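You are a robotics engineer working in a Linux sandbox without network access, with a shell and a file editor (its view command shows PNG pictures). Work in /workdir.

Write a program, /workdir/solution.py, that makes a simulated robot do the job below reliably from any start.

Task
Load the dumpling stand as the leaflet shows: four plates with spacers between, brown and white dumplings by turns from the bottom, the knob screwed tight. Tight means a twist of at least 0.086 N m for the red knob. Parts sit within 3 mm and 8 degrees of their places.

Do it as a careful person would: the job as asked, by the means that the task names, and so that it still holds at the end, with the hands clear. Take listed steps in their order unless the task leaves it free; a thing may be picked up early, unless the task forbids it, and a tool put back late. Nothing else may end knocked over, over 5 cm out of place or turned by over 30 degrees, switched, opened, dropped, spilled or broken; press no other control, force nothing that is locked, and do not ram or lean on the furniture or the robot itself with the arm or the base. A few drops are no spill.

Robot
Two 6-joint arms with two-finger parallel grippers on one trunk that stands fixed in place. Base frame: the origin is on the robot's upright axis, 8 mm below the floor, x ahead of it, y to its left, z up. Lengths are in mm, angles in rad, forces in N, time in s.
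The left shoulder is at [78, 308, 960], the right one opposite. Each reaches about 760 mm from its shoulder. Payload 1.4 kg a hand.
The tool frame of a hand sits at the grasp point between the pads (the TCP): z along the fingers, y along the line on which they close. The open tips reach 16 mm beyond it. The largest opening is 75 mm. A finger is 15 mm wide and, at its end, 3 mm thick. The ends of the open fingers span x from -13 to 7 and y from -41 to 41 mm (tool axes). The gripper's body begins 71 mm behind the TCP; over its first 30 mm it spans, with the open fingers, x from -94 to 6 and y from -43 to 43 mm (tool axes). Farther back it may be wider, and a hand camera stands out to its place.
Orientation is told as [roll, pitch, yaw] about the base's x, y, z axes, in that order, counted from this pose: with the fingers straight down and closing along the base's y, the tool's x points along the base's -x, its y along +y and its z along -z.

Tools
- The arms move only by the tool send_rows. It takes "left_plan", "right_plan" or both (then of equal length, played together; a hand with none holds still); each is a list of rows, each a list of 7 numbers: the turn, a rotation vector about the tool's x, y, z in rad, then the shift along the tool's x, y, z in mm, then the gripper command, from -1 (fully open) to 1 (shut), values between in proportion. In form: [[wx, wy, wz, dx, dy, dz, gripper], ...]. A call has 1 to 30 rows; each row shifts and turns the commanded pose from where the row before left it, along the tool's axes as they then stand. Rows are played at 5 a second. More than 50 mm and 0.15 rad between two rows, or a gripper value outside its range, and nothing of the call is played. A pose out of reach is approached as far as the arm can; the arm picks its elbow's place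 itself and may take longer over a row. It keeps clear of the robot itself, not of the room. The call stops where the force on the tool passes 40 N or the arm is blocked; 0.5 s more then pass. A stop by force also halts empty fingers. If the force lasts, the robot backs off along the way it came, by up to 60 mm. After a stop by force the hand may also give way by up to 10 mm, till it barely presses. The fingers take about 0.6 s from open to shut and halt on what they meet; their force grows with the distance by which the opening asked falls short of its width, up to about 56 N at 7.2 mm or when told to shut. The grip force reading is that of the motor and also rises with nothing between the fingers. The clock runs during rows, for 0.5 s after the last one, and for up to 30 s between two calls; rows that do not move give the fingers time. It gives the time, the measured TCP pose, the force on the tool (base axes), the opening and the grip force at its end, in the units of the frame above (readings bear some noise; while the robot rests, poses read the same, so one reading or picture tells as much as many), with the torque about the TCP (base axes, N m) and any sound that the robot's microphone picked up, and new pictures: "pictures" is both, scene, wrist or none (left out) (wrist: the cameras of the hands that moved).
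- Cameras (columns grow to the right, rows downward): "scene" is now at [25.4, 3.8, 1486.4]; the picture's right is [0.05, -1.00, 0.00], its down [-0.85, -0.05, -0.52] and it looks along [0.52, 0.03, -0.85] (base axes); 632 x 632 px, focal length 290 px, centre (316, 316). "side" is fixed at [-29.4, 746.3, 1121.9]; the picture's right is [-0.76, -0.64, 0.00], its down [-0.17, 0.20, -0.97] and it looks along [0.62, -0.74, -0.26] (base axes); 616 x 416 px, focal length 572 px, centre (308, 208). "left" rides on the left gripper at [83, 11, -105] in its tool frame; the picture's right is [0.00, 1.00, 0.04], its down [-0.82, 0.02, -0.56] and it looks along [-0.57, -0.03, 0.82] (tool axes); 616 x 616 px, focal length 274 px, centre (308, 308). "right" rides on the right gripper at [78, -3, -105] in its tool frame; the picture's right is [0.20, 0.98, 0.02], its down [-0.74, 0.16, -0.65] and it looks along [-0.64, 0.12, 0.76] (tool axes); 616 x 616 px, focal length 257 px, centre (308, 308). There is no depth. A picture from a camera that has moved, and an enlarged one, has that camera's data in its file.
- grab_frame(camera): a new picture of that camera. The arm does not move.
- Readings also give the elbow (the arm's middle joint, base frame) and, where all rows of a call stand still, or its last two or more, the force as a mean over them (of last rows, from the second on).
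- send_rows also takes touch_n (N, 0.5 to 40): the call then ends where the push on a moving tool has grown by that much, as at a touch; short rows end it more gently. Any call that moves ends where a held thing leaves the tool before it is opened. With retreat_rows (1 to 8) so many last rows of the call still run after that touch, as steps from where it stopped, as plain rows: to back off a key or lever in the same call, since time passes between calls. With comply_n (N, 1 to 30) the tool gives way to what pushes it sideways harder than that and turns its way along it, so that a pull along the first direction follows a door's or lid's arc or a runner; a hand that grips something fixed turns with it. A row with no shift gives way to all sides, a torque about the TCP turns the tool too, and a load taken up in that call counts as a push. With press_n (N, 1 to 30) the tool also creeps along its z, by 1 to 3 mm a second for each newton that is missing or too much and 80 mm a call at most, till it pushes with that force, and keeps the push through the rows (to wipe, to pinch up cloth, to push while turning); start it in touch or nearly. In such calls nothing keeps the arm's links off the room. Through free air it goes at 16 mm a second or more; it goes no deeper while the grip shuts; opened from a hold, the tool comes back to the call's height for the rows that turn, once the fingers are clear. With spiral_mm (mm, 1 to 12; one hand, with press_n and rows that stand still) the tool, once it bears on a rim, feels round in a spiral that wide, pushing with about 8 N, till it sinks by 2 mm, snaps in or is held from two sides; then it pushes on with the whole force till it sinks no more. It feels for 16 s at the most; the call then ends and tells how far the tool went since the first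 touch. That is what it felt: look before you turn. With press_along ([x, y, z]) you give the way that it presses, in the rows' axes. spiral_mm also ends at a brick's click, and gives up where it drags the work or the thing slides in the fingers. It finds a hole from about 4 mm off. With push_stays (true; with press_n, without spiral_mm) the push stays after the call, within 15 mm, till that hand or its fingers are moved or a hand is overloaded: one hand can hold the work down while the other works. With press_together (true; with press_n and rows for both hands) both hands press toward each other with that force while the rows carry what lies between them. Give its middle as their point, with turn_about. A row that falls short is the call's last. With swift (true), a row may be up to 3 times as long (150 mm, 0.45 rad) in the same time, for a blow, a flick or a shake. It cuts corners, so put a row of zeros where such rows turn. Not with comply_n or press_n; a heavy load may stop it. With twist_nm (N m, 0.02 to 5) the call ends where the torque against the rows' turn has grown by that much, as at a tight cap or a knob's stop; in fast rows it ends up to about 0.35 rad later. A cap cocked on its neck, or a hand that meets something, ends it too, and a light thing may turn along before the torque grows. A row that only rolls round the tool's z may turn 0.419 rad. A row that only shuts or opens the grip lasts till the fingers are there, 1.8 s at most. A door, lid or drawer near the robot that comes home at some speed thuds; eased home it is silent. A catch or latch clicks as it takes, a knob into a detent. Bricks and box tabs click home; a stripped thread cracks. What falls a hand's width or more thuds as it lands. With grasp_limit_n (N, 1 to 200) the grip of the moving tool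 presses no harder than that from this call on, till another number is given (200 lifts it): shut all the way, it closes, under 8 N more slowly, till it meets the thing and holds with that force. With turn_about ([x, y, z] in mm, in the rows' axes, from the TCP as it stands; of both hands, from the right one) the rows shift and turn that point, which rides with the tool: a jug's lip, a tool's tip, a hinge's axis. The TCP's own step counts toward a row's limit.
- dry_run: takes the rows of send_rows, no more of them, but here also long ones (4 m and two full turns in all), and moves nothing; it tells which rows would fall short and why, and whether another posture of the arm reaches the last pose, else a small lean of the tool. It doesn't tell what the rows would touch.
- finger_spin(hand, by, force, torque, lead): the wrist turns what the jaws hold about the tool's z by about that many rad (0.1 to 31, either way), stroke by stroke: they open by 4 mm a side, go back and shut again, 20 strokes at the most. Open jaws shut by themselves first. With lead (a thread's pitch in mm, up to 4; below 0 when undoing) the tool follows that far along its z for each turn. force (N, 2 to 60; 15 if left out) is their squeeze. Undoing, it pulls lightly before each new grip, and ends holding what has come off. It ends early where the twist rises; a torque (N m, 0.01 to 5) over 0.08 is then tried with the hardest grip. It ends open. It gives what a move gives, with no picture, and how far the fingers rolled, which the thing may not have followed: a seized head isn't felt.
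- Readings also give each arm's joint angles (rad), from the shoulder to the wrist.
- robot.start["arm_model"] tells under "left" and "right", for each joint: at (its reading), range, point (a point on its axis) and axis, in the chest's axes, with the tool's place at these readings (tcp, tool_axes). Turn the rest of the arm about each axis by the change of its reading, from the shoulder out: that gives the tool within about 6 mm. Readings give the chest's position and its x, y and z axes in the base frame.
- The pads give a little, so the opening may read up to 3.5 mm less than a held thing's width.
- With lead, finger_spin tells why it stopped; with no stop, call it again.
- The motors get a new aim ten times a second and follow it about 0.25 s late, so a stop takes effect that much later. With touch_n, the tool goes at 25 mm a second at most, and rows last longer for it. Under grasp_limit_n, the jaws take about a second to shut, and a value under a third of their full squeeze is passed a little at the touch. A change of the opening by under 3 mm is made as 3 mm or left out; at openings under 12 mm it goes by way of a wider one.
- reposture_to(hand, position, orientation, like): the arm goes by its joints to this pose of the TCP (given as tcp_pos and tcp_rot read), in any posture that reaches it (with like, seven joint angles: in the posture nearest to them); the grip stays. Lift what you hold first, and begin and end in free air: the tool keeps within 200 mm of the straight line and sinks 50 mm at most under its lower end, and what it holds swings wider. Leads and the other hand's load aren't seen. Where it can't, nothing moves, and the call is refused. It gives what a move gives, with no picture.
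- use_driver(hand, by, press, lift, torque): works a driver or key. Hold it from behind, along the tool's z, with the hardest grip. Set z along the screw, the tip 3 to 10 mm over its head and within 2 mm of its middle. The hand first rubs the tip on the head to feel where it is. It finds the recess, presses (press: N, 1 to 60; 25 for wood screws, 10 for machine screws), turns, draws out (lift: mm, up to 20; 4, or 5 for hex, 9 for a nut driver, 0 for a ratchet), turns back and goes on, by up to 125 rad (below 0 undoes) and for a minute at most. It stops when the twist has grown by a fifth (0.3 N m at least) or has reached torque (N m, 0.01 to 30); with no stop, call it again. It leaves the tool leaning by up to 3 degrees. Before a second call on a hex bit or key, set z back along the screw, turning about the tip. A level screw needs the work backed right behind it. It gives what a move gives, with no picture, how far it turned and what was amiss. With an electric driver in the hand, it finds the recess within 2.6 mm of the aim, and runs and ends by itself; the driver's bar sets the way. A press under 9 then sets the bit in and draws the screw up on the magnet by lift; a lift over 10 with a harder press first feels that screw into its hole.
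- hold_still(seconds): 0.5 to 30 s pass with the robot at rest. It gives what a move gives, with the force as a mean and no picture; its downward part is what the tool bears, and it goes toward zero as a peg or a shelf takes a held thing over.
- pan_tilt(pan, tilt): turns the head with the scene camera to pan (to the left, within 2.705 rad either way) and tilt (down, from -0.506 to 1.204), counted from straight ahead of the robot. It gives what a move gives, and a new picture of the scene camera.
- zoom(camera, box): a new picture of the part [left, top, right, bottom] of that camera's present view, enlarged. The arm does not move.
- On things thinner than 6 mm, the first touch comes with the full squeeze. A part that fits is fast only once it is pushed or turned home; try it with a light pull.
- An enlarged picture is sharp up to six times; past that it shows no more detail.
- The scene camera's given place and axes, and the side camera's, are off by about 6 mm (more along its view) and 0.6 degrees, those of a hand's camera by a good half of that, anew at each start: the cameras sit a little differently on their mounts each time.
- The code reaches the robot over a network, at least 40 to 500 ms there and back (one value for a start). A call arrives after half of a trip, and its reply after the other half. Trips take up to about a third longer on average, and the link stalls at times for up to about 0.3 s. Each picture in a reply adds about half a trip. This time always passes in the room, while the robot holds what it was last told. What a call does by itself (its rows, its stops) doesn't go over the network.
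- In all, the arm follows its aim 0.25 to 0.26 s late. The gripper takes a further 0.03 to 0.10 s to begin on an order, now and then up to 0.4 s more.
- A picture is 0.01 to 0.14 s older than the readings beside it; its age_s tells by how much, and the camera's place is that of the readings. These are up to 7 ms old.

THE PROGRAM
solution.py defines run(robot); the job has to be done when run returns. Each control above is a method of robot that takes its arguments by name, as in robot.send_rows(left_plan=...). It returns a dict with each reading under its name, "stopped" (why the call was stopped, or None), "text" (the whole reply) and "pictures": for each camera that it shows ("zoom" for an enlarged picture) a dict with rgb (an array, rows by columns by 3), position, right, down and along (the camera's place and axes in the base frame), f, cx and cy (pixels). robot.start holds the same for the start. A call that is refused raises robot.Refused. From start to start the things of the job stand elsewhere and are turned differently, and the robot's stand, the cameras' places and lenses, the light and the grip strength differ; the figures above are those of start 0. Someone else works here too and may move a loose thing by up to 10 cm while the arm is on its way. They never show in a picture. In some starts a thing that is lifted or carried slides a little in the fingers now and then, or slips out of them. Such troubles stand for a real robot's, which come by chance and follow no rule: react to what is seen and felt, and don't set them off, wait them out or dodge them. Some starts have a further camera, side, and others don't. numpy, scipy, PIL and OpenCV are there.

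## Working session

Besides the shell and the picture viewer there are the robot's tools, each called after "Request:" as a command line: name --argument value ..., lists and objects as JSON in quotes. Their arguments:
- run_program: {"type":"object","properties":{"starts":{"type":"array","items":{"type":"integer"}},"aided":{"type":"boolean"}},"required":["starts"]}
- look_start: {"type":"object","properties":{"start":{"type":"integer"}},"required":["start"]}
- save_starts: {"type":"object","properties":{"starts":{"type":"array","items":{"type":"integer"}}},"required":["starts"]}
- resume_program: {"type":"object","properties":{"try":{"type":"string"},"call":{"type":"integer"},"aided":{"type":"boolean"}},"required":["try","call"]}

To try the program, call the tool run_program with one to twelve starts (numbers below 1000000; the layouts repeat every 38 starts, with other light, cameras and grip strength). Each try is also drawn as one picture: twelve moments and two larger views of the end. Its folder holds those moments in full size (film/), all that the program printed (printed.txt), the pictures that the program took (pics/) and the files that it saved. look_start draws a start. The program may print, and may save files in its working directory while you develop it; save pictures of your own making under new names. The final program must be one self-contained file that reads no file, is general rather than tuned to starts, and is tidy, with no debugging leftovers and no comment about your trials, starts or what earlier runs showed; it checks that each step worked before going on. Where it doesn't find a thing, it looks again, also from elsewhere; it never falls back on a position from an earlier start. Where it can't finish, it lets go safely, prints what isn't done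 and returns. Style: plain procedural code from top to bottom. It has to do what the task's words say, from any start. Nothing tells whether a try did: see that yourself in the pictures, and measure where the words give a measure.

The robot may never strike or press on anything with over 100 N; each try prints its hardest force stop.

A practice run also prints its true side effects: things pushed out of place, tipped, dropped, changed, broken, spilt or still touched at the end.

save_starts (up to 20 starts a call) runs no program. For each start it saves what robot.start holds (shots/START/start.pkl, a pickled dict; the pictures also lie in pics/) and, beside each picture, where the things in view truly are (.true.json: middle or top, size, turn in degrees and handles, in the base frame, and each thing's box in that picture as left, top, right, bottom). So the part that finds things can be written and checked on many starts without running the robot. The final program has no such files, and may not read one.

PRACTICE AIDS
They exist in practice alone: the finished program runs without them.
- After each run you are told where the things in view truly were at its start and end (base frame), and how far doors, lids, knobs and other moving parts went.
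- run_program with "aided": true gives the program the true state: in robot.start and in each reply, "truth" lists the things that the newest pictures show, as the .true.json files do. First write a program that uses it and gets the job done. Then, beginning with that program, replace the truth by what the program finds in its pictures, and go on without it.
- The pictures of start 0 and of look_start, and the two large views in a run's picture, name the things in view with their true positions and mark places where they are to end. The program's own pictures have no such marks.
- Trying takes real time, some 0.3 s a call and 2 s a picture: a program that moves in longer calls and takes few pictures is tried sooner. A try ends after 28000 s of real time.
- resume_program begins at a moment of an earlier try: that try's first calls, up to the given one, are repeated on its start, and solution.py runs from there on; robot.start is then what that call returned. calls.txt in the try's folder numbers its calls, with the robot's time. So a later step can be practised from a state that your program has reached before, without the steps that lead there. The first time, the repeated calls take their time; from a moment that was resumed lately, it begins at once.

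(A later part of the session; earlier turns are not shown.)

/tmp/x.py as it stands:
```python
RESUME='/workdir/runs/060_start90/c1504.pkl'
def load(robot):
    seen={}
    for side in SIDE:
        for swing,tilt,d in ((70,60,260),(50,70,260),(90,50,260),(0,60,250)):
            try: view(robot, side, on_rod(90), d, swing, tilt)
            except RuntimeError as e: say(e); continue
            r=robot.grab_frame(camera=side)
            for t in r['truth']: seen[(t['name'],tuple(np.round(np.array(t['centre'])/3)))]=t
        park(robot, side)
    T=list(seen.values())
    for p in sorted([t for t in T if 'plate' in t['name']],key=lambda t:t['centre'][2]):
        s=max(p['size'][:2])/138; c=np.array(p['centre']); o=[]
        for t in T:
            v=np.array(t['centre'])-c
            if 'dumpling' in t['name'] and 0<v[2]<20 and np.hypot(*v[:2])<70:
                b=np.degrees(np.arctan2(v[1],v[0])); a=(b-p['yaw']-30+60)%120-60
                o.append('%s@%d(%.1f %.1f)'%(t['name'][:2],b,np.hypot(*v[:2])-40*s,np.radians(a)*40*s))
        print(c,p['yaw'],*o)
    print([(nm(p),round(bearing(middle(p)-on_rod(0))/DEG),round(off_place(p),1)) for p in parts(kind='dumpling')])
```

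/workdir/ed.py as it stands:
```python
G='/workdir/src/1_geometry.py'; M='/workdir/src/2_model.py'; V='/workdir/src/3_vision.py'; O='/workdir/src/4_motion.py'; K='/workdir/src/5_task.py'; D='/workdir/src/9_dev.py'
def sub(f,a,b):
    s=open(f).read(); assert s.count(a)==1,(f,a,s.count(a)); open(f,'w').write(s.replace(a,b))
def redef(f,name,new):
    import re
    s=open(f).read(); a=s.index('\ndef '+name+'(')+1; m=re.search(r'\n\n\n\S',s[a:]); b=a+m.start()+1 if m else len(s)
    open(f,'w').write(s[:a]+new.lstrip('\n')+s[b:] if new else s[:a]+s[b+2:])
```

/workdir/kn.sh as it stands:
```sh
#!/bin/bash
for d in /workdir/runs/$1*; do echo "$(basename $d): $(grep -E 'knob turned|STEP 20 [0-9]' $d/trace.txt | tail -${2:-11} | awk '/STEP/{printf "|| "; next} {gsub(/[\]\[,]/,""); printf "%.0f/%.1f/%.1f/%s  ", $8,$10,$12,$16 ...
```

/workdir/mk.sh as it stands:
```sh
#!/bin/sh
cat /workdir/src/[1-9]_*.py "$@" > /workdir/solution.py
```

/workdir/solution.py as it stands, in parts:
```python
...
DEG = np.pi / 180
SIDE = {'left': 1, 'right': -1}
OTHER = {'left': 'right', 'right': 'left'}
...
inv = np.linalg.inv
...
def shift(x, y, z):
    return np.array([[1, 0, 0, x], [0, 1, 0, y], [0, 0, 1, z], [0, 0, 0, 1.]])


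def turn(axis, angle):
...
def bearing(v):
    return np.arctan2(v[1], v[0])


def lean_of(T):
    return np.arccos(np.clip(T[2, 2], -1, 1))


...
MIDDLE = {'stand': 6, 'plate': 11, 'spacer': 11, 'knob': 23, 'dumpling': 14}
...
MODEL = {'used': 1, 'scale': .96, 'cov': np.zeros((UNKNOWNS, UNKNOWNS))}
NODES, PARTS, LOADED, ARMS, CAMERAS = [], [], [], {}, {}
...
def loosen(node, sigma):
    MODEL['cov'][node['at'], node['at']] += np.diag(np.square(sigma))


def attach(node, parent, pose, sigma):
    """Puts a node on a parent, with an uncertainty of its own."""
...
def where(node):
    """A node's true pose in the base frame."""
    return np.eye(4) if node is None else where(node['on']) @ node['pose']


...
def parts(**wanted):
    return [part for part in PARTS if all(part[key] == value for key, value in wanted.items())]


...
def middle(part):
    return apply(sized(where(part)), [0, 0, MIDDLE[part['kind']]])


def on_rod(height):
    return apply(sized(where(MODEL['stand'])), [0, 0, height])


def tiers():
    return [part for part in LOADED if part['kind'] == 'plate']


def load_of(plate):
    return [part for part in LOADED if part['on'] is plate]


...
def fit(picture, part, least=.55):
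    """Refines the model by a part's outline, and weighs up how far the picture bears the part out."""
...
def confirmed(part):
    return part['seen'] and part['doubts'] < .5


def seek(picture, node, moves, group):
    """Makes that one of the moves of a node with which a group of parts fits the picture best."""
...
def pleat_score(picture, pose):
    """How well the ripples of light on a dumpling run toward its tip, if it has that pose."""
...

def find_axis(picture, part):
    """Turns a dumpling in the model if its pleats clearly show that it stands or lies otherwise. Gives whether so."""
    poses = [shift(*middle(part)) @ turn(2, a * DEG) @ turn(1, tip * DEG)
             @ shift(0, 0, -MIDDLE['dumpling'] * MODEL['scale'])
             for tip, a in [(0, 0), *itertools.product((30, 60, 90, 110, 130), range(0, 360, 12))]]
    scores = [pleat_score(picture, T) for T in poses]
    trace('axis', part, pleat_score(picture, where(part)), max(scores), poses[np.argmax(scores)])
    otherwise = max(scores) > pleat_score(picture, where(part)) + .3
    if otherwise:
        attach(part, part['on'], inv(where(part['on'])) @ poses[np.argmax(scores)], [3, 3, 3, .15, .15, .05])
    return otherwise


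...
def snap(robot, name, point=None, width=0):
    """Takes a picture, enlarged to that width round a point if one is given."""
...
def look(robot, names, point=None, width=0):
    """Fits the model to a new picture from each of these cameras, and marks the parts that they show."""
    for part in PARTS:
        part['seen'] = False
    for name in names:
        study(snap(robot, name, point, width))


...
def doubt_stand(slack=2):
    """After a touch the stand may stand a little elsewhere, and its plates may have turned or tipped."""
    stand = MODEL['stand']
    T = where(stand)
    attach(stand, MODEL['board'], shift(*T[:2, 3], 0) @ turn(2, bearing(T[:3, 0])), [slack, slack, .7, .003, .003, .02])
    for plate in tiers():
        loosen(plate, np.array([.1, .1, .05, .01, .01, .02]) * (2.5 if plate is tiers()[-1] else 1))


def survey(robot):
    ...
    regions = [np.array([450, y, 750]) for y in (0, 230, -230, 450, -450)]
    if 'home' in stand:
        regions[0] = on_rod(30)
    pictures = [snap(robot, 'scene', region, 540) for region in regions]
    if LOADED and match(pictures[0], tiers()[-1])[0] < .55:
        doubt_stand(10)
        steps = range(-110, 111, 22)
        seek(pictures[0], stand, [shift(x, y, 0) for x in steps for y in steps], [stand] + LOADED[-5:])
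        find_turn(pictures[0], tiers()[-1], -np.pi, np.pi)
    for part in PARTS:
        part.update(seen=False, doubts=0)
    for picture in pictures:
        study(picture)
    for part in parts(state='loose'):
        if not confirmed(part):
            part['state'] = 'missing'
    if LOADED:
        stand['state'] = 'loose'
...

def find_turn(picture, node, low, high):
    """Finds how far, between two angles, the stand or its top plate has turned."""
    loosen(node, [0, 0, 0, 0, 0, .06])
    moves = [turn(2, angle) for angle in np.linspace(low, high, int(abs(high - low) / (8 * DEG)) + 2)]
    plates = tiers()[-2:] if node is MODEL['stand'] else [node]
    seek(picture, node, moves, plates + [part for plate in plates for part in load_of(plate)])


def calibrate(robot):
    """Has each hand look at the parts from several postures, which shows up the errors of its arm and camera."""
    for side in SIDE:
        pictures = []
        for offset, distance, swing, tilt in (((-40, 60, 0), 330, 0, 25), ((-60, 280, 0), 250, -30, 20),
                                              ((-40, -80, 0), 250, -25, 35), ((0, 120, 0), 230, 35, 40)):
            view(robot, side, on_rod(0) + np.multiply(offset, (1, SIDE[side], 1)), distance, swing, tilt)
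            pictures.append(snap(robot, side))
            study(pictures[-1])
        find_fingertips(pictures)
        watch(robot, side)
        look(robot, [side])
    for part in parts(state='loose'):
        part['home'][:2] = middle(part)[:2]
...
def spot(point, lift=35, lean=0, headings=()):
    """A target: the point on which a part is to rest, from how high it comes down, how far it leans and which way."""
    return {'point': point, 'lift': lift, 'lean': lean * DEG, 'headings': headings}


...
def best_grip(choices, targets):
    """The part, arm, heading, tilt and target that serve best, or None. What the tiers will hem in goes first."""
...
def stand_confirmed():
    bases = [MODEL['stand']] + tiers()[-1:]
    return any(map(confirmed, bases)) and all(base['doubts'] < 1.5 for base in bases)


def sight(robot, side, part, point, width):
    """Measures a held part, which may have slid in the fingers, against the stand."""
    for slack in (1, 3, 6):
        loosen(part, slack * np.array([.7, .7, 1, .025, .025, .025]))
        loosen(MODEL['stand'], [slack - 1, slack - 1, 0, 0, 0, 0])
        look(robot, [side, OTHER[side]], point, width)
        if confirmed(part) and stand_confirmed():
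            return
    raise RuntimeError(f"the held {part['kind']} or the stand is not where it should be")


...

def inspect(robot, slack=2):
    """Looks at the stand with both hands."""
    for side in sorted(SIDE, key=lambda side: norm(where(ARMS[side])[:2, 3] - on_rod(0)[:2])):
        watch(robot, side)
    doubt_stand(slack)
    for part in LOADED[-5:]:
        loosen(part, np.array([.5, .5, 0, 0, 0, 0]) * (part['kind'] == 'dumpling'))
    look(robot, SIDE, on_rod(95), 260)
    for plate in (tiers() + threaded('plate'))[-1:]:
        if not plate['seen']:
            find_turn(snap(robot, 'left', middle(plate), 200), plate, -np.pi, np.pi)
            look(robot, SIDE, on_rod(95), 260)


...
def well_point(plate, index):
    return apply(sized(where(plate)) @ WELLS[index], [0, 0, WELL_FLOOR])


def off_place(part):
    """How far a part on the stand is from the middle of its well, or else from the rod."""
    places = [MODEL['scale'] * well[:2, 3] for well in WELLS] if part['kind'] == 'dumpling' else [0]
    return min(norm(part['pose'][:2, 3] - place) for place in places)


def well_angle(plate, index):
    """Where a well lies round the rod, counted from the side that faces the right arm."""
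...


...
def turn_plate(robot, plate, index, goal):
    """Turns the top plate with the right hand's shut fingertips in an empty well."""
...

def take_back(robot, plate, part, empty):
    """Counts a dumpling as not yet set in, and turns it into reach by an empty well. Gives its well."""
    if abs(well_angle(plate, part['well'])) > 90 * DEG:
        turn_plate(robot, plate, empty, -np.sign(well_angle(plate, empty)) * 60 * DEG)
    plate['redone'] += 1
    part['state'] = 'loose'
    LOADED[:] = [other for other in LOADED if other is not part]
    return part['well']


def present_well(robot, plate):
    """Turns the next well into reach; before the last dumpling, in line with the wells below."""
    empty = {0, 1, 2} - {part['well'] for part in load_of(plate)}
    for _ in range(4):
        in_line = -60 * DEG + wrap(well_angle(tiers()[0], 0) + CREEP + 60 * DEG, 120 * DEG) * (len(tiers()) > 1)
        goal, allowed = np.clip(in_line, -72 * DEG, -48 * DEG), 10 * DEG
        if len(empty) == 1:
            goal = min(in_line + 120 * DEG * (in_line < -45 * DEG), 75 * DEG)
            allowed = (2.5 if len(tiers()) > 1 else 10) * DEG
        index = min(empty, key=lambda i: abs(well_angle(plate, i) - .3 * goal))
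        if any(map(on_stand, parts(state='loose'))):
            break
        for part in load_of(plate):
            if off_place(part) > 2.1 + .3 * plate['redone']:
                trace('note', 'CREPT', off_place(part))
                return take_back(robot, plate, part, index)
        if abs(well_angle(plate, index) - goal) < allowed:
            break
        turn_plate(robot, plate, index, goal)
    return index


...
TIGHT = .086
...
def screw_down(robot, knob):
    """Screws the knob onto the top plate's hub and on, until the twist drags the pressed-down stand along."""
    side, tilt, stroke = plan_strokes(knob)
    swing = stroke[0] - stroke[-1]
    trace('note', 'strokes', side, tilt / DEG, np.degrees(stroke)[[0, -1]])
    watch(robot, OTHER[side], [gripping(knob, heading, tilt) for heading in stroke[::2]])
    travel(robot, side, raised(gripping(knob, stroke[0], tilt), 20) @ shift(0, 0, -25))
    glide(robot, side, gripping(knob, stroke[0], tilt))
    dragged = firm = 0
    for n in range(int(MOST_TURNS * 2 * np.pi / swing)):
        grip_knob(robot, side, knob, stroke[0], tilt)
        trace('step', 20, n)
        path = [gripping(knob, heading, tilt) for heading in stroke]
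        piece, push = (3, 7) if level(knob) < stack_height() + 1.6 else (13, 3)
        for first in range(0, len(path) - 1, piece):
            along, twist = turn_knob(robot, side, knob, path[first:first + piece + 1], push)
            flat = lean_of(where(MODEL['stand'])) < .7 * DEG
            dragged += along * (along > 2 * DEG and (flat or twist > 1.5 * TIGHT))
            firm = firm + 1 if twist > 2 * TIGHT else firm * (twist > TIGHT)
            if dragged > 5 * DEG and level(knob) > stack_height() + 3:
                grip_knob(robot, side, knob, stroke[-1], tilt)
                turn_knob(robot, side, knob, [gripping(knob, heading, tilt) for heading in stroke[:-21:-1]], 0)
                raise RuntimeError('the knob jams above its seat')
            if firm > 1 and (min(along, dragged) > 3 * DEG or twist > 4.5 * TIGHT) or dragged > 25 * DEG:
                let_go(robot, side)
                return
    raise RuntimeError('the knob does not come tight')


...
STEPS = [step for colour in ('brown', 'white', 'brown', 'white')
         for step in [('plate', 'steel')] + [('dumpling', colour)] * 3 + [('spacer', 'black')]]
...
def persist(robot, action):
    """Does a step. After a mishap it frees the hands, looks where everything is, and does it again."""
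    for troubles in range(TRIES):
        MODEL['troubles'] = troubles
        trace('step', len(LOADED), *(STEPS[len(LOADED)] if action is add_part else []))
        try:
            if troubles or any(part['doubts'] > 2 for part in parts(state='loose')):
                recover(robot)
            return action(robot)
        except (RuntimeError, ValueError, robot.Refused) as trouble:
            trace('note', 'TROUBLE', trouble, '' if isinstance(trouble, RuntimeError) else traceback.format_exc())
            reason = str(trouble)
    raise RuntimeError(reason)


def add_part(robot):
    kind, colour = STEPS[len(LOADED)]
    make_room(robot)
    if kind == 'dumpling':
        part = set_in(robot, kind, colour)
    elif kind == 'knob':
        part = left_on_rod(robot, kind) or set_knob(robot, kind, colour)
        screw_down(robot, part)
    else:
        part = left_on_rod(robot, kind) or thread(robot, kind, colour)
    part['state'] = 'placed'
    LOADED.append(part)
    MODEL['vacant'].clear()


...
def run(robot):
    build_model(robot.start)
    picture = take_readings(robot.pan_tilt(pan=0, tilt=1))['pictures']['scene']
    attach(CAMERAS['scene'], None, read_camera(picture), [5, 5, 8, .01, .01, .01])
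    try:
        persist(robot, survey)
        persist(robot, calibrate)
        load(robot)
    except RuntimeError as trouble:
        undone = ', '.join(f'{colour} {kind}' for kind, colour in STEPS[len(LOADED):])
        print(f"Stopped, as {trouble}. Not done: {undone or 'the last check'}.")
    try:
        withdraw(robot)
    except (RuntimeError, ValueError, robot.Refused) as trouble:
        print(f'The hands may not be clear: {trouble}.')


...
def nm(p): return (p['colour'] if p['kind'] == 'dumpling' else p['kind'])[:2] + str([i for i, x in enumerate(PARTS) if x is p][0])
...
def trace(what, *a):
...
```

```bash
cd /workdir; cat > /tmp/e.py <<'EOF'
from ed import *
redef(V,'find_axis','''def find_axis(picture, part, favour=.25):
    """Turns a dumpling in the model if its pleats clearly show that it stands or lies otherwise. Gives whether so."""
    poses = [where(part)] + [shift(*middle(part)) @ turn(2, a * DEG) @ turn(1, tip * DEG)
                             @ shift(0, 0, -MIDDLE['dumpling'] * MODEL['scale'])
                             for tip, a in [(0, 0), *itertools.product((30, 60, 90, 110, 130), range(0, 360, 12))]]
    scores = [pleat_score(picture, T) + favour * (lean_of(T) < 15 * DEG) for T in poses]
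    trace('axis', part, scores[0], max(scores), poses[np.argmax(scores)])
    otherwise = max(scores) > scores[0] + .3
    if otherwise:
        attach(part, part['on'], inv(where(part['on'])) @ poses[np.argmax(scores)], [3, 3, 3, .15, .15, .05])
    return otherwise
''')
sub(V,"                find_axis(picture, part)\n","                find_axis(picture, part, 0)\n")
sub(K,"""        loosen(MODEL['stand'], [slack - 1, slack - 1, 0, 0, 0, 0])
        look(robot, [side, OTHER[side]], point, width)
        if confirmed(part) and stand_confirmed():
            return
""","""        look(robot, [side, OTHER[side]], point, width)
        if confirmed(part) and stand_confirmed():
            return
        doubt_stand(2 * slack)
""")
sub(K,"""        loosen(plate, np.array([.1, .1, .05, .01, .01, .02]) * (2.5 if plate is tiers()[-1] else 1))""",
"""        loosen(plate, [.3, .3, .15, .035, .035, .05] if plate is tiers()[-1] else [.1, .1, .05, .01, .01, .02])""")
redef(K,'find_turn','''def find_turn(picture, node, low, high):
    """Finds how far, between two angles, the stand or its top plate has turned. The plate may have tipped any way."""
    if node is MODEL['stand']:
        plates = tiers()[-2:]
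        loosen(node, [0, 0, 0, 0, 0, .06])
    else:
        upright = shift(0, 0, node['pose'][2, 3]) @ turn(2, bearing(node['pose'][:3, 0]))
        plates = [attach(node, MODEL['stand'], upright, [.4, .4, .6, .04, .04, .06])]
    moves = [turn(2, angle) for angle in np.linspace(low, high, int(abs(high - low) / (8 * DEG)) + 2)]
    seek(picture, node, moves, plates + [part for plate in plates for part in load_of(plate)])


def find_wells(picture, plate):
    """Finds anew where the wells of a plate on the rod are, and then which of them are the filled ones."""
    find_turn(picture, plate, -60 * DEG, 60 * DEG)
    fit(picture, plate)
    for part in load_of(plate):
        loosen(part, [1.5, 1.5, 0, 0, 0, 0])
    if load_of(plate):
        seek(picture, plate, [turn(2, k * 120 * DEG) for k in range(3)], load_of(plate))
''')
sub(K,"        find_turn(pictures[0], tiers()[-1], -np.pi, np.pi)\n","        find_wells(pictures[0], tiers()[-1])\n")
sub(K,"""        if not plate['seen']:
            find_turn(snap(robot, 'left', middle(plate), 200), plate, -np.pi, np.pi)
            look(robot, SIDE, on_rod(95), 260)
""","""        for side in SIDE:
            if not plate['seen'] or any(part['doubts'] > 1 for part in load_of(plate)):
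                find_wells(snap(robot, side, middle(plate), 200), plate)
                look(robot, SIDE, on_rod(95), 260)
        for part in load_of(plate):
            if confirmed(plate) and part['doubts'] > 2 and not part['seen']:
                unload(part, 'missing')
                raise RuntimeError('a dumpling has left its well')
""")
sub(K,'''def inspect(robot, slack=2):
    """Looks at the stand with both hands."""''','''def unload(part, state):
    """Counts a dumpling as not yet set in."""
    part['on']['redone'] += 1
    part['state'] = state
    LOADED[:] = [other for other in LOADED if other is not part]


def inspect(robot, slack=2):
    """Looks at the stand with both hands, and checks what its top plate carries."""''')
sub(K,'''def take_back(robot, plate, part, empty):
    """Counts a dumpling as not yet set in, and turns it into reach by an empty well. Gives its well."""
    if abs(well_angle(plate, part['well'])) > 90 * DEG:
        turn_plate(robot, plate, empty, -np.sign(well_angle(plate, empty)) * 60 * DEG)
    plate['redone'] += 1
    part['state'] = 'loose'
    LOADED[:] = [other for other in LOADED if other is not part]
''','''def take_back(robot, plate, part, empty):
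    """Turns a dumpling that has to be set in anew into reach, by an empty well. Gives its well."""
    if abs(well_angle(plate, part['well'])) > 90 * DEG:
        turn_plate(robot, plate, empty, -np.sign(well_angle(plate, empty)) * 60 * DEG)
    unload(part, 'loose')
''')
sub(K,"""        if any(map(on_stand, parts(state='loose'))):
            break
        for part in load_of(plate):""","""        if any(map(on_stand, parts(state='loose') + parts(kind='knob', state='placed'))):
            break
        for part in load_of(plate):""")
sub(K,"""def add_part(robot):
    kind, colour = STEPS[len(LOADED)]
""",'''def steps_left():
    steps = list(STEPS)
    for part in LOADED:
        steps.remove((part['kind'], part['colour']))
    return steps


def add_part(robot):
    kind, colour = steps_left()[0]
''')
sub(K,"*(STEPS[len(LOADED)] if action is add_part else [])","*(steps_left()[0] if action is add_part else [])")
redef(K,'load','''def check_top(robot):
    """Looks the loaded stand over, and takes back a top dumpling that has crept off its place and is in reach."""
    plate = tiers()[-1]
    for part in parts(kind='dumpling', state='placed'):
        loosen(part, np.array([1, 1, 0, 0, 0, 0]) * (1.5 if part['on'] is plate else .7))
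    inspect(robot)
    for part in load_of(plate):
        trace('note', 'top', nm(part), part['seen'], off_place(part))
        crept = part['seen'] and off_place(part) > 1.9 + .2 * plate['redone']
        if crept and not steps_left() and best_grip([part], [spot(well_point(plate, part['well']))]):
            unload(part, 'loose')


def load(robot):
    while steps_left():
        persist(robot, add_part)
        if not steps_left():
            persist(robot, check_top)
    for part in LOADED:
        trace('note', 'final', nm(part), part['seen'], part['doubts'], off_place(part), lean_of(where(part)) / DEG)
        if part['doubts'] > 2 or off_place(part) > 3:
            print(f"Not sure: a {part['colour']} {part['kind']} may be out of its place.")
''')
sub(K,"for kind, colour in STEPS[len(LOADED):])","for kind, colour in steps_left())")
EOF
PYTHONPATH=. python3 /tmp/e.py; echo "RESUME='/workdir/runs/062_start136/c1771.pkl'
_l=load
def load(robot):
    persist(robot, check_top); _l(robot)" > /tmp/x.py; ./mk.sh /tmp/x.py; python3 -m py_compile solution.py; awk 'length>120 && !/trace|say\(|DEV/{print NR}' src/[1-5]*.py
```

```text
(no output)
```

```bash
cd /workdir; cat > /tmp/x.py <<'EOF'
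_l=load
def load(robot):
    if not steps_left(): persist(robot, check_top)
    else: del STEPS[19:]
    _l(robot)
_r2=run
def run(robot):
    global RESUME
    RESUME='/workdir/runs/062_start136/c1771.pkl' if robot.start['time_s']>2000 else '/workdir/runs/062_start122/c1108.pkl'
    _r2(robot)
EOF
./mk.sh /tmp/x.py; python3 -m py_compile solution.py
```

```text
(no output)
```

Request:
resume_program --try "062_start136" --call 1771 --aided true

```text
start 136: the program ran to its end; ended at 2421 s after 72 calls; force stops 0; side effects: none; picture: runs/063_start136/film.png
truly, at the start (base frame, mm): stand foot middle [583.0, 80.0, 840.0], turned 164.0 degrees; steamer plate middle [580.0, 253.0, 755.0], turned 69.0 degrees; brown dumpling middle [589.0, -260.0, 765.0], turned -121.0 degrees; brown dumpling middle [530.0, -259.0, 765.0], turned 179.0 degrees; brown dumpling middle [448.0, -270.0, 765.0], turned 147.0 degrees; black spacer middle [433.0, 141.0, 754.0], turned -104.0 degrees; steamer plate middle [585.0, 413.0, 755.0], turned 95.0 degrees; white dumpling middle [580.0, -140.0, 765.0], turned 126.0 degrees; white dumpling middle [528.0, -121.0, 765.0], turned 56.0 degrees; white dumpling middle [457.0, -141.0, 765.0], turned -135.0 degrees; black spacer middle [446.0, 89.0, 754.0], turned -19.0 degrees; steamer plate middle [424.0, 249.0, 755.0], turned -26.0 degrees; brown dumpling middle [591.0, -210.0, 765.0], turned -71.0 degrees; brown dumpling middle [514.0, -204.0, 765.0], turned -114.0 degrees; brown dumpling middle [462.0, -192.0, 765.0], turned -11.0 degrees; black spacer middle [430.0, 17.0, 754.0], turned -110.0 degrees
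truly, at the end (base frame, mm): stand foot middle [582.0, 80.0, 840.0], turned 156.0 degrees; steamer plate middle [582.0, 79.0, 864.0], turned -123.0 degrees; brown dumpling middle [618.0, 97.0, 873.0], turned 90.0 degrees; brown dumpling middle [581.0, 40.0, 782.0], turned -141.0 degrees; brown dumpling middle [618.0, 97.0, 782.0], turned 31.0 degrees; black spacer middle [583.0, 80.0, 841.0], turned -106.0 degrees; steamer plate middle [582.0, 79.0, 909.0], turned -123.0 degrees; white dumpling middle [617.0, 96.0, 919.0], turned 5.0 degrees; white dumpling middle [580.0, 40.0, 828.0], turned 46.0 degrees; white dumpling middle [580.0, 39.0, 919.0], turned -123.0 degrees; black spacer middle [583.0, 80.0, 795.0], turned -16.0 degrees; steamer plate middle [583.0, 80.0, 818.0], turned -124.0 degrees; brown dumpling middle [548.0, 100.0, 873.0], turned -62.0 degrees; brown dumpling middle [549.0, 100.0, 782.0], turned -104.0 degrees; brown dumpling middle [580.0, 40.0, 873.0], turned -27.0 degrees; black spacer middle [582.0, 80.0, 887.0], turned -91.0 degrees
```

Request:
resume_program --try "062_start122" --call 1108 --aided true

```text
start 122: the program ran to its end; ended at 1719 s after 245 calls; force stops 0; side effects: none; picture: runs/064_start122/film.png
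truly, at the start (base frame, mm): stand foot middle [533.0, 107.0, 837.0], turned -74.0 degrees; steamer plate middle [581.0, 285.0, 753.0], turned 60.0 degrees; brown dumpling middle [621.0, -251.0, 764.0], turned 122.0 degrees; brown dumpling middle [557.0, -235.0, 764.0], turned -126.0 degrees; brown dumpling middle [498.0, -233.0, 764.0], turned 122.0 degrees; black spacer middle [456.0, 146.0, 752.0], turned 19.0 degrees; steamer plate middle [559.0, 435.0, 753.0], turned 51.0 degrees; white dumpling middle [622.0, -98.0, 764.0], turned 36.0 degrees; white dumpling middle [549.0, -113.0, 764.0], turned 83.0 degrees; white dumpling middle [492.0, -104.0, 764.0], turned -102.0 degrees; black spacer middle [446.0, 107.0, 752.0], turned -59.0 degrees; steamer plate middle [434.0, 261.0, 753.0], turned -134.0 degrees; brown dumpling middle [626.0, -167.0, 764.0], turned 54.0 degrees; brown dumpling middle [541.0, -180.0, 764.0], turned 112.0 degrees; brown dumpling middle [492.0, -167.0, 764.0], turned -64.0 degrees; black spacer middle [458.0, 37.0, 752.0], turned -3.0 degrees
truly, at the end (base frame, mm): stand foot middle [540.0, 104.0, 837.0], turned -71.0 degrees; steamer plate middle [540.0, 105.0, 907.0], turned -107.0 degrees; brown dumpling middle [546.0, 67.0, 871.0], turned -126.0 degrees; brown dumpling middle [570.0, 129.0, 871.0], turned 133.0 degrees; brown dumpling middle [548.0, 65.0, 780.0], turned 160.0 degrees; black spacer middle [541.0, 105.0, 839.0], turned 9.0 degrees; steamer plate middle [540.0, 104.0, 816.0], turned -111.0 degrees; white dumpling middle [502.0, 117.0, 916.0], turned 31.0 degrees; white dumpling middle [568.0, 133.0, 916.0], turned -58.0 degrees; white dumpling middle [503.0, 119.0, 826.0], turned -134.0 degrees; black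 spacer middle [541.0, 105.0, 794.0], turned -36.0 degrees; steamer plate middle [540.0, 104.0, 862.0], turned 129.0 degrees; brown dumpling middle [504.0, 118.0, 871.0], turned 71.0 degrees; brown dumpling middle [503.0, 118.0, 780.0], turned 104.0 degrees; brown dumpling middle [571.0, 129.0, 780.0], turned 167.0 degrees; black spacer middle [541.0, 105.0, 884.0], turned -31.0 degrees
```

```bash
cd /workdir; grep -E "NOTE (top|placed|TROUBLE)|PLAN" runs/063_start136/trace.txt | cut -c1-120; echo; grep -E "seek|NOTE (turn left|placed|TROUBLE|CREPT)|look .*turn_plate" runs/064_start122/trace.txt | cut -c1-150; ./kn.sh 062 | cut -c1-170
```

```text
[1775 2343s] NOTE top wh12 True 1.88
[1775 2343s] NOTE top wh14 True 1.32
[1775 2343s] NOTE top wh13 True 2.41
[1775 2343s] PLAN 29.38 wh13 [586.  40. 912.] right [63. 55.] [587.  39. 898.] 0.00
[1777 2345s] PLAN 29.38 wh13 [586.  40. 912.] right [63. 55.] [587.  39. 898.] 0.00
[1837 2406s] NOTE placed True 0.83 3.34 0.20 
[1839 2406s] NOTE top wh12 True 2.00
[1839 2406s] NOTE top wh14 True 1.40
[1839 2406s] NOTE top wh13 True 0.90

[1110 1442s] look left turn_plate<present_well s=0.973 7 
[1111 1442s] look right turn_plate<present_well s=0.973 5 
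[1113 1446s] NOTE turn left -70.00 slip 0.00
[1115 1453s] seek pl3 [0.24 0.3  0.29 0.29 0.25 0.43 0.73 0.71 0.38 0.26]
[1115 1453s] look left turn_plate<present_well s=0.973 7 
[1115 1453s] NOTE turn left -66.93 slip -21.02
[1117 1459s] seek pl3 [0.24 0.31 0.31 0.29 0.34 0.34 0.29 0.38 0.58 0.65]
[1117 1459s] look left turn_plate<present_well s=0.973 6 
[1117 1459s] NOTE turn left -0.74 slip -21.76
[1120 1466s] look left inspect<turn_plate s=0.973 9 
[1121 1466s] look right inspect<turn_plate s=0.973 9 
[1194 1536s] NOTE placed True 2.05 3.43 2.19 REDO
[1233 1579s] seek pl3 [0.2  0.23 0.35 0.56 0.6  0.56 0.27 0.23 0.16]
[1250 1593s] NOTE placed True 0.70 3.47 0.29 
[1252 1597s] look left turn_plate<present_well s=0.973 7 
[1253 1597s] look right turn_plate<present_well s=0.973 6 
[1255 1601s] NOTE turn left 9.14 slip 0.00
[1257 1603s] seek pl3 [0.75 0.72 0.66]
[1257 1603s] look left turn_plate<present_well s=0.973 8 
[1257 1603s] NOTE turn left 9.06 slip 9.06
[1259 1606s] seek pl3 [0.71 0.74 0.68]
[1259 1606s] look left turn_plate<present_well s=0.973 8 
[1259 1606s] NOTE turn left 7.12 slip 16.18
[1261 1609s] seek pl3 [0.66 0.66]
[1261 1609s] look left turn_plate<present_well s=0.973 8 
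[1261 1609s] NOTE turn left 2.45 slip 18.64
[1263 1611s] seek pl3 [0.67 0.69]
[1263 1611s] look left turn_plate<present_well s=0.973 8 
[1263 1611s] NOTE turn left 0.14 slip 18.77
[1266 1617s] look left inspect<turn_plate s=0.973 11 
[1267 1617s] look right inspect<turn_plate s=0.973 9 
[1347 1705s] NOTE placed True 0.22 3.52 0.20 
062_start114: 0/178.8/0.0/-0.01  0/178.7/0.0/0.02  0/178.7/0.1/0.0  -0/178.7/0.1/0.06  0/178.7/0.1/-0.01  0/178.7/0.1/0.03  0/178.7/0.1/0.0  || 0/178.6/0.1/0.27  1/178.6/
062_start116: -0/178.4/0.0/0.04  0/178.4/0.1/0.06  -0/178.3/0.1/0.0  0/178.2/0.2/0.07  0/178.2/0.2/0.0  0/178.1/0.1/0.04  0/178.1/0.1/0.09  0/178.1/0.1/0.27  || 2/178.1/0
062_start118: 0/178.3/0.0/-0.01  0/178.3/0.0/0.01  || 0/178.3/0.1/0.01  0/178.4/0.1/0.04  0/178.5/0.1/0.0  0/178.4/0.0/0.03  0/178.2/0.1/0.11  0/178.2/0.1/0.24  2/178.3/0
062_start120: -0/178.3/0.0/0.01  0/178.4/0.0/-0.01  0/178.4/0.1/-0.04  || -0/178.1/0.0/-0.01  0/178.1/0.1/0.02  0/178.2/0.0/0.06  0/178.1/0.1/0.07  0/178.1/0.1/0.12  1/17
062_start122: 0/178.4/0.0/0.03  -0/178.5/0.1/-0.02  0/178.5/0.1/0.01  0/178.4/0.0/0.02  0/178.3/0.0/0.03  || 0/178.4/0.0/0.02  0/178.2/0.0/0.07  0/178.1/0.0/0.09  0/178.1
062_start124: 0/178.1/0.0/0.02  0/178.1/0.0/0.04  0/178.1/0.2/0.05  0/178.1/0.1/0.02  0/178.1/0.1/0.11  0/178.0/0.1/0.04  || 0/178.1/0.0/0.07  1/178.0/0.0/0.17  4/178.0/0
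062_start126: 0/178.2/0.0/0.02  0/178.1/0.0/0.03  0/178.1/0.1/0.02  0/178.1/0.0/0.03  0/178.0/0.1/0.01  0/178.0/0.1/0.07  || 0/177.8/0.1/0.1  0/177.7/0.1/0.18  2/177.9/0.
062_start128: -0/178.5/0.1/0.0  0/178.6/0.0/0.02  0/178.3/0.1/0.03  || 0/178.3/0.0/0.01  0/178.3/0.0/0.03  0/178.3/0.0/0.09  0/178.3/0.1/0.15  0/178.3/0.2/0.24  2/178.2/0
062_start132: -0/178.6/0.0/0.03  -0/178.6/0.0/0.01  -0/178.6/0.0/0.02  0/178.5/0.0/0.01  0/178.4/0.1/0.03  0/178.4/0.1/0.08  || 0/178.4/0.0/0.01  0/178.4/0.1/0.14  0/178.
062_start136: || -0/177.9/0.0/0.06  0/177.8/0.0/0.04  0/177.8/0.1/0.04  0/177.9/0.1/0.09  0/177.9/0.2/0.01  0/177.9/0.2/0.03  0/177.9/0.0/0.12  1/177.8/0.0/0.19  || 6/177
062_start140: 0/178.1/0.0/0.09  -0/178.1/0.3/0.04  0/178.1/0.1/0.02  0/178.1/0.2/0.02  0/178.0/0.1/-0.01  0/178.0/0.0/0.07  || 0/177.9/0.0/0.11  2/177.8/0.1/0.16  4/177.8
062_start86: 0/178.0/0.0/0.02  0/178.0/0.1/0.04  0/178.0/0.1/0.05  0/178.0/0.1/0.02  0/177.9/0.1/0.05  0/177.9/0.1/0.05  || 0/177.9/0.1/0.13  6/178.0/0.1/0.14  12/177.9/0
```

```bash
cd /workdir; for r in 062 060 059; do ./kn.sh $r | awk '{printf "%s", $1; for(i=NF-6;i<=NF;i++) printf " %s", $i; print ""}' | sed -E 's#/17[0-9]\.[0-9]/#/#g'; done; python3 - <<'EOF'
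import pickle
L=pickle.load(open('/workdir/runs/062_start86/log.pkl','rb'))
for i in range(1660,1700):
    n,kw,r=L[i]
    if n=='send_rows':
        side='left' if 'left_plan' in kw else 'right'
        T=r.get('truth') or []
        s=' '.join('%s%s y%s t%s'%(t['name'][:3],[int(x) for x in t['centre']],int(t['yaw']),int(t['tilt'])) for t in T if 'knob' in t['name'] or 'foot' in t['name'])
        print(i,side,r[side+'_ft_force'],r[side+'_moment'],s)
EOF
```

```text
062_start114: 0/0.1/-0.01 0/0.1/0.03 0/0.1/0.0 || 0/0.1/0.27 1/0.0/0.26 12/0.1/0.26
062_start116: 0/0.2/0.0 0/0.1/0.04 0/0.1/0.09 0/0.1/0.27 || 2/0.1/0.22 11/0.0/0.31
062_start118: 0/0.1/0.04 0/0.1/0.0 0/0.0/0.03 0/0.1/0.11 0/0.1/0.24 2/0.2/0.32 12/0.1/0.2
062_start120: -0/0.0/-0.01 0/0.1/0.02 0/0.0/0.06 0/0.1/0.07 0/0.1/0.12 1/0.3/0.21 6/0.7/0.27
062_start122: 0/0.0/0.03 || 0/0.0/0.02 0/0.0/0.07 0/0.0/0.09 0/0.1/0.23 10/0.4/0.24
062_start124: 0/0.1/0.11 0/0.1/0.04 || 0/0.0/0.07 1/0.0/0.17 4/0.1/0.24 13/0.1/0.2
062_start126: 0/0.1/0.01 0/0.1/0.07 || 0/0.1/0.1 0/0.1/0.18 2/0.1/0.24 12/0.1/0.31
062_start128: 0/0.0/0.01 0/0.0/0.03 0/0.0/0.09 0/0.1/0.15 0/0.2/0.24 2/0.1/0.24 8/0.2/0.23
062_start132: 0/0.1/0.03 0/0.1/0.08 || 0/0.0/0.01 0/0.1/0.14 0/0.0/0.37 12/0.2/0.23
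062_start136: 0/0.1/0.09 0/0.2/0.01 0/0.2/0.03 0/0.0/0.12 1/0.0/0.19 || 6/0.1/0.19
062_start140: 0/0.1/-0.01 0/0.0/0.07 || 0/0.0/0.11 2/0.1/0.16 4/0.1/0.19 12/0.1/0.23
062_start86: 0/0.1/0.05 0/0.1/0.05 || 0/0.1/0.13 6/0.1/0.14 12/0.0/0.32 14/0.1/0.28
060_start101: 0/0.2/0.08 0/0.0/0.08 0/0.2/0.18 5/0.2/0.16 || 3/0.0/0.29 8/0.1/0.26
060_start78: 0/0.0/0.04 0/0.0/0.07 0/0.0/0.1 0/0.0/0.26 || 1/0.1/0.12 13/0.1/0.32
060_start80: 0/0.0/0.02 0/0.0/0.0 0/0.1/0.08 0/0.1/0.08 0/0.1/0.23 1/0.1/0.34 12/0.1/0.27
060_start81: 0/0.1/0.02 0/0.1/0.07 0/0.1/0.08 || 0/0.1/0.08 1/0.0/0.18 6/0.1/0.29
060_start82: -0/0.1/0.02 0/0.1/0.05 0/0.0/0.01 0/0.1/0.07 0/0.1/0.16 0/0.1/0.22 5/0.2/0.27
060_start85: 0/0.3/0.06 0/0.3/0.11 0/0.2/0.28 0/0.3/0.24 1/0.2/0.28 || 11/0.2/0.21
060_start86: 0/0.1/0.08 0/0.1/0.03 || 0/0.0/0.27 1/0.0/0.2 2/0.0/0.26 12/0.1/0.36
060_start87: 0/0.0/0.04 0/0.0/0.03 0/0.0/0.0 0/0.1/0.0 0/0.3/0.14 0/0.4/0.28 4/0.5/0.38
060_start90: || 0/0.1/0.04 0/0.0/0.03 0/0.0/0.02 0/0.0/0.09 0/0.2/0.33 3/0.3/0.4
060_start91: 0/0.1/-0.03 0/0.1/0.03 0/0.1/-0.01 0/0.0/0.06 || 0/0.0/0.22 8/0.0/0.22
060_start93: -0/0.0/0.03 0/0.0/0.0 0/0.1/0.0 0/0.1/0.1 0/0.4/0.1 1/0.5/0.29 11/1.2/0.27
060_start99: 0/0.1/-0.04 0/0.1/-0.01 0/0.1/0.02 || 0/0.1/0.13 1/0.1/0.26 11/0.5/0.36
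059_start101: 0/0.1/-0.01 0/0.1/0.11 5/0.2/0.1 3/0.1/0.12 || 4/0.1/0.28 11/0.2/0.3
059_start103: 0/0.3/0.02 0/0.1/0.01 0/0.1/0.08 0/0.1/0.07 || 1/0.1/0.21 8/0.1/0.38
059_start77: 0/0.0/0.06 || 0/0.1/0.05 0/0.0/0.05 0/0.0/0.09 0/0.0/0.27 11/0.1/0.2
059_start78: 0/0.1/0.04 0/0.1/0.05 0/0.0/0.09 0/0.2/0.24 || 0/0.0/0.22 8/0.0/0.22
059_start79: 0/0.0/0.08 0/0.0/0.03 || 0/0.0/0.1 0/0.0/0.12 11/0.1/0.2 8/0.1/0.2
059_start80: 0/0.1/0.01 0/0.1/0.07 0/0.2/0.07 0/0.2/0.09 0/0.3/0.2 2/0.3/0.35 11/0.1/0.34
059_start84: 0/0.0/0.05 0/0.0/-0.02 0/0.1/0.0 0/0.1/0.07 0/0.1/0.08 0/0.1/0.18 9/0.5/0.21
059_start86: 0/0.0/0.03 0/0.2/0.07 0/0.1/0.01 || 0/0.1/0.17 3/0.1/0.22 11/0.1/0.3
059_start89: 0/0.1/0.01 0/0.0/0.02 0/0.1/0.04 0/0.1/0.21 1/0.3/0.24 || 4/0.0/0.43
059_start90: || 0/0.0/0.01 0/0.0/-0.02 0/0.1/0.06 0/0.1/0.13 0/0.1/0.38 5/0.1/0.33
059_start95: 0/0.0/0.07 0/0.0/0.03 0/0.0/0.05 0/0.1/0.08 0/0.3/0.16 7/0.5/0.24 5/0.2/0.32
059_start99: 0/0.0/0.03 0/0.1/0.02 0/0.0/0.03 0/0.2/0.12 0/0.2/0.21 3/0.1/0.35 13/0.2/0.36
1661 left [-1.0, 1.6, 7.5] [-0.01, 0.03, 0.02] sta[474, 116, 828] y-81 t0
1663 left [-2.8, 1.5, 6.7] [-0.03, -0.17, 0.04] sta[475, 115, 828] y-81 t0
1665 left [-3.1, 1.6, 6.8] [-0.06, -0.13, 0.05] sta[475, 115, 828] y-81 t0
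1667 left [-3.8, 1.3, 6.2] [-0.05, -0.16, 0.02] sta[475, 115, 828] y-81 t0
1669 left [-3.3, 1.2, 6.4] [-0.01, -0.14, 0.05] sta[475, 115, 828] y-81 t0
1671 left [-3.6, 0.2, 5.7] [-0.01, -0.02, 0.05] sta[475, 116, 828] y-81 t0
1673 left [0.7, 0.9, 0.8] [0.02, -0.05, 0.01] sta[475, 116, 828] y-81 t0
1674 left [0.3, 0.8, 0.2] [-0.02, -0.04, -0.01] sta[475, 116, 828] y-81 t0
1675 left [-1.1, 2.7, -0.8] [-0.06, -0.01, -0.01] sta[475, 116, 828] y-81 t0
1679 left [-0.4, -0.1, 1.1] [0.02, -0.02, 0.0] sta[475, 116, 828] y-81 t0
1680 left [-1.6, 2.7, -1.6] [-0.01, 0.04, -0.02] sta[475, 116, 828] y-81 t0
1681 left [-0.2, 0.6, 0.4] [-0.05, -0.05, 0.0] sta[475, 116, 828] y-81 t0
1682 left [-0.8, -1.5, 7.6] [0.06, 0.03, 0.13] sta[474, 115, 828] y-82 t0
1684 left [-1.7, -1.7, 7.5] [-0.03, -0.14, 0.14] sta[473, 117, 828] y-87 t0
1686 left [0.9, -0.3, 7.2] [-0.08, 0.07, 0.32] sta[476, 123, 828] y-99 t0
1688 left [0.2, 0.4, 6.8] [-0.06, 0.01, 0.28] sta[480, 122, 828] y-113 t0
1690 left [-1.0, 0.4, 1.3] [-0.04, 0.01, -0.01] sta[480, 122, 828] y-113 t0
1691 left [-0.3, 0.4, -0.1] [0.0, 0.0, 0.01] sta[480, 122, 828] y-113 t0
1692 left [1.7, -0.7, 0.2] [-0.01, -0.01, -0.03] sta[480, 122, 828] y-113 t0
1693 left [-1.4, 0.3, -0.6] [0.0, 0.01, 0.03] sta[480, 122, 828] y-113 t0
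1694 right [-2.8, -0.6, -0.7] [0.02, -0.03, 0.03] sta[480, 122, 828] y-113 t0
1697 left [-3.7, -0.8, -0.2] [0.04, 0.0, 0.06] sta[480, 122, 828] y-113 t0
1699 left [2.2, 1.1, 0.1] [0.02, 0.02, 0.0] sta[480, 122, 828] y-113 t0
```

```bash
cd /workdir; cat > /tmp/e.py <<'EOF'
from ed import *
sub(K,"firm = firm + 1 if twist > 2 * TIGHT else firm * (twist > TIGHT)","firm = firm + 1 + (twist > 3 * TIGHT and dragged > 10 * DEG) if twist > 2 * TIGHT else firm * (twist > TIGHT)")
sub(K,"""            firm = firm + 1 + (twist > 3 * TIGHT and dragged > 10 * DEG) if twist > 2 * TIGHT else firm * (twist > TIGHT)
""","""            firm = firm * (twist > TIGHT) + (twist > 2 * TIGHT) + (twist > 3 * TIGHT and dragged > 10 * DEG)
""")
EOF
PYTHONPATH=. python3 /tmp/e.py; ./mk.sh; python3 -m py_compile solution.py; rm -rf src_v11; cp -r src src_v11
```

```text
(no output)
```

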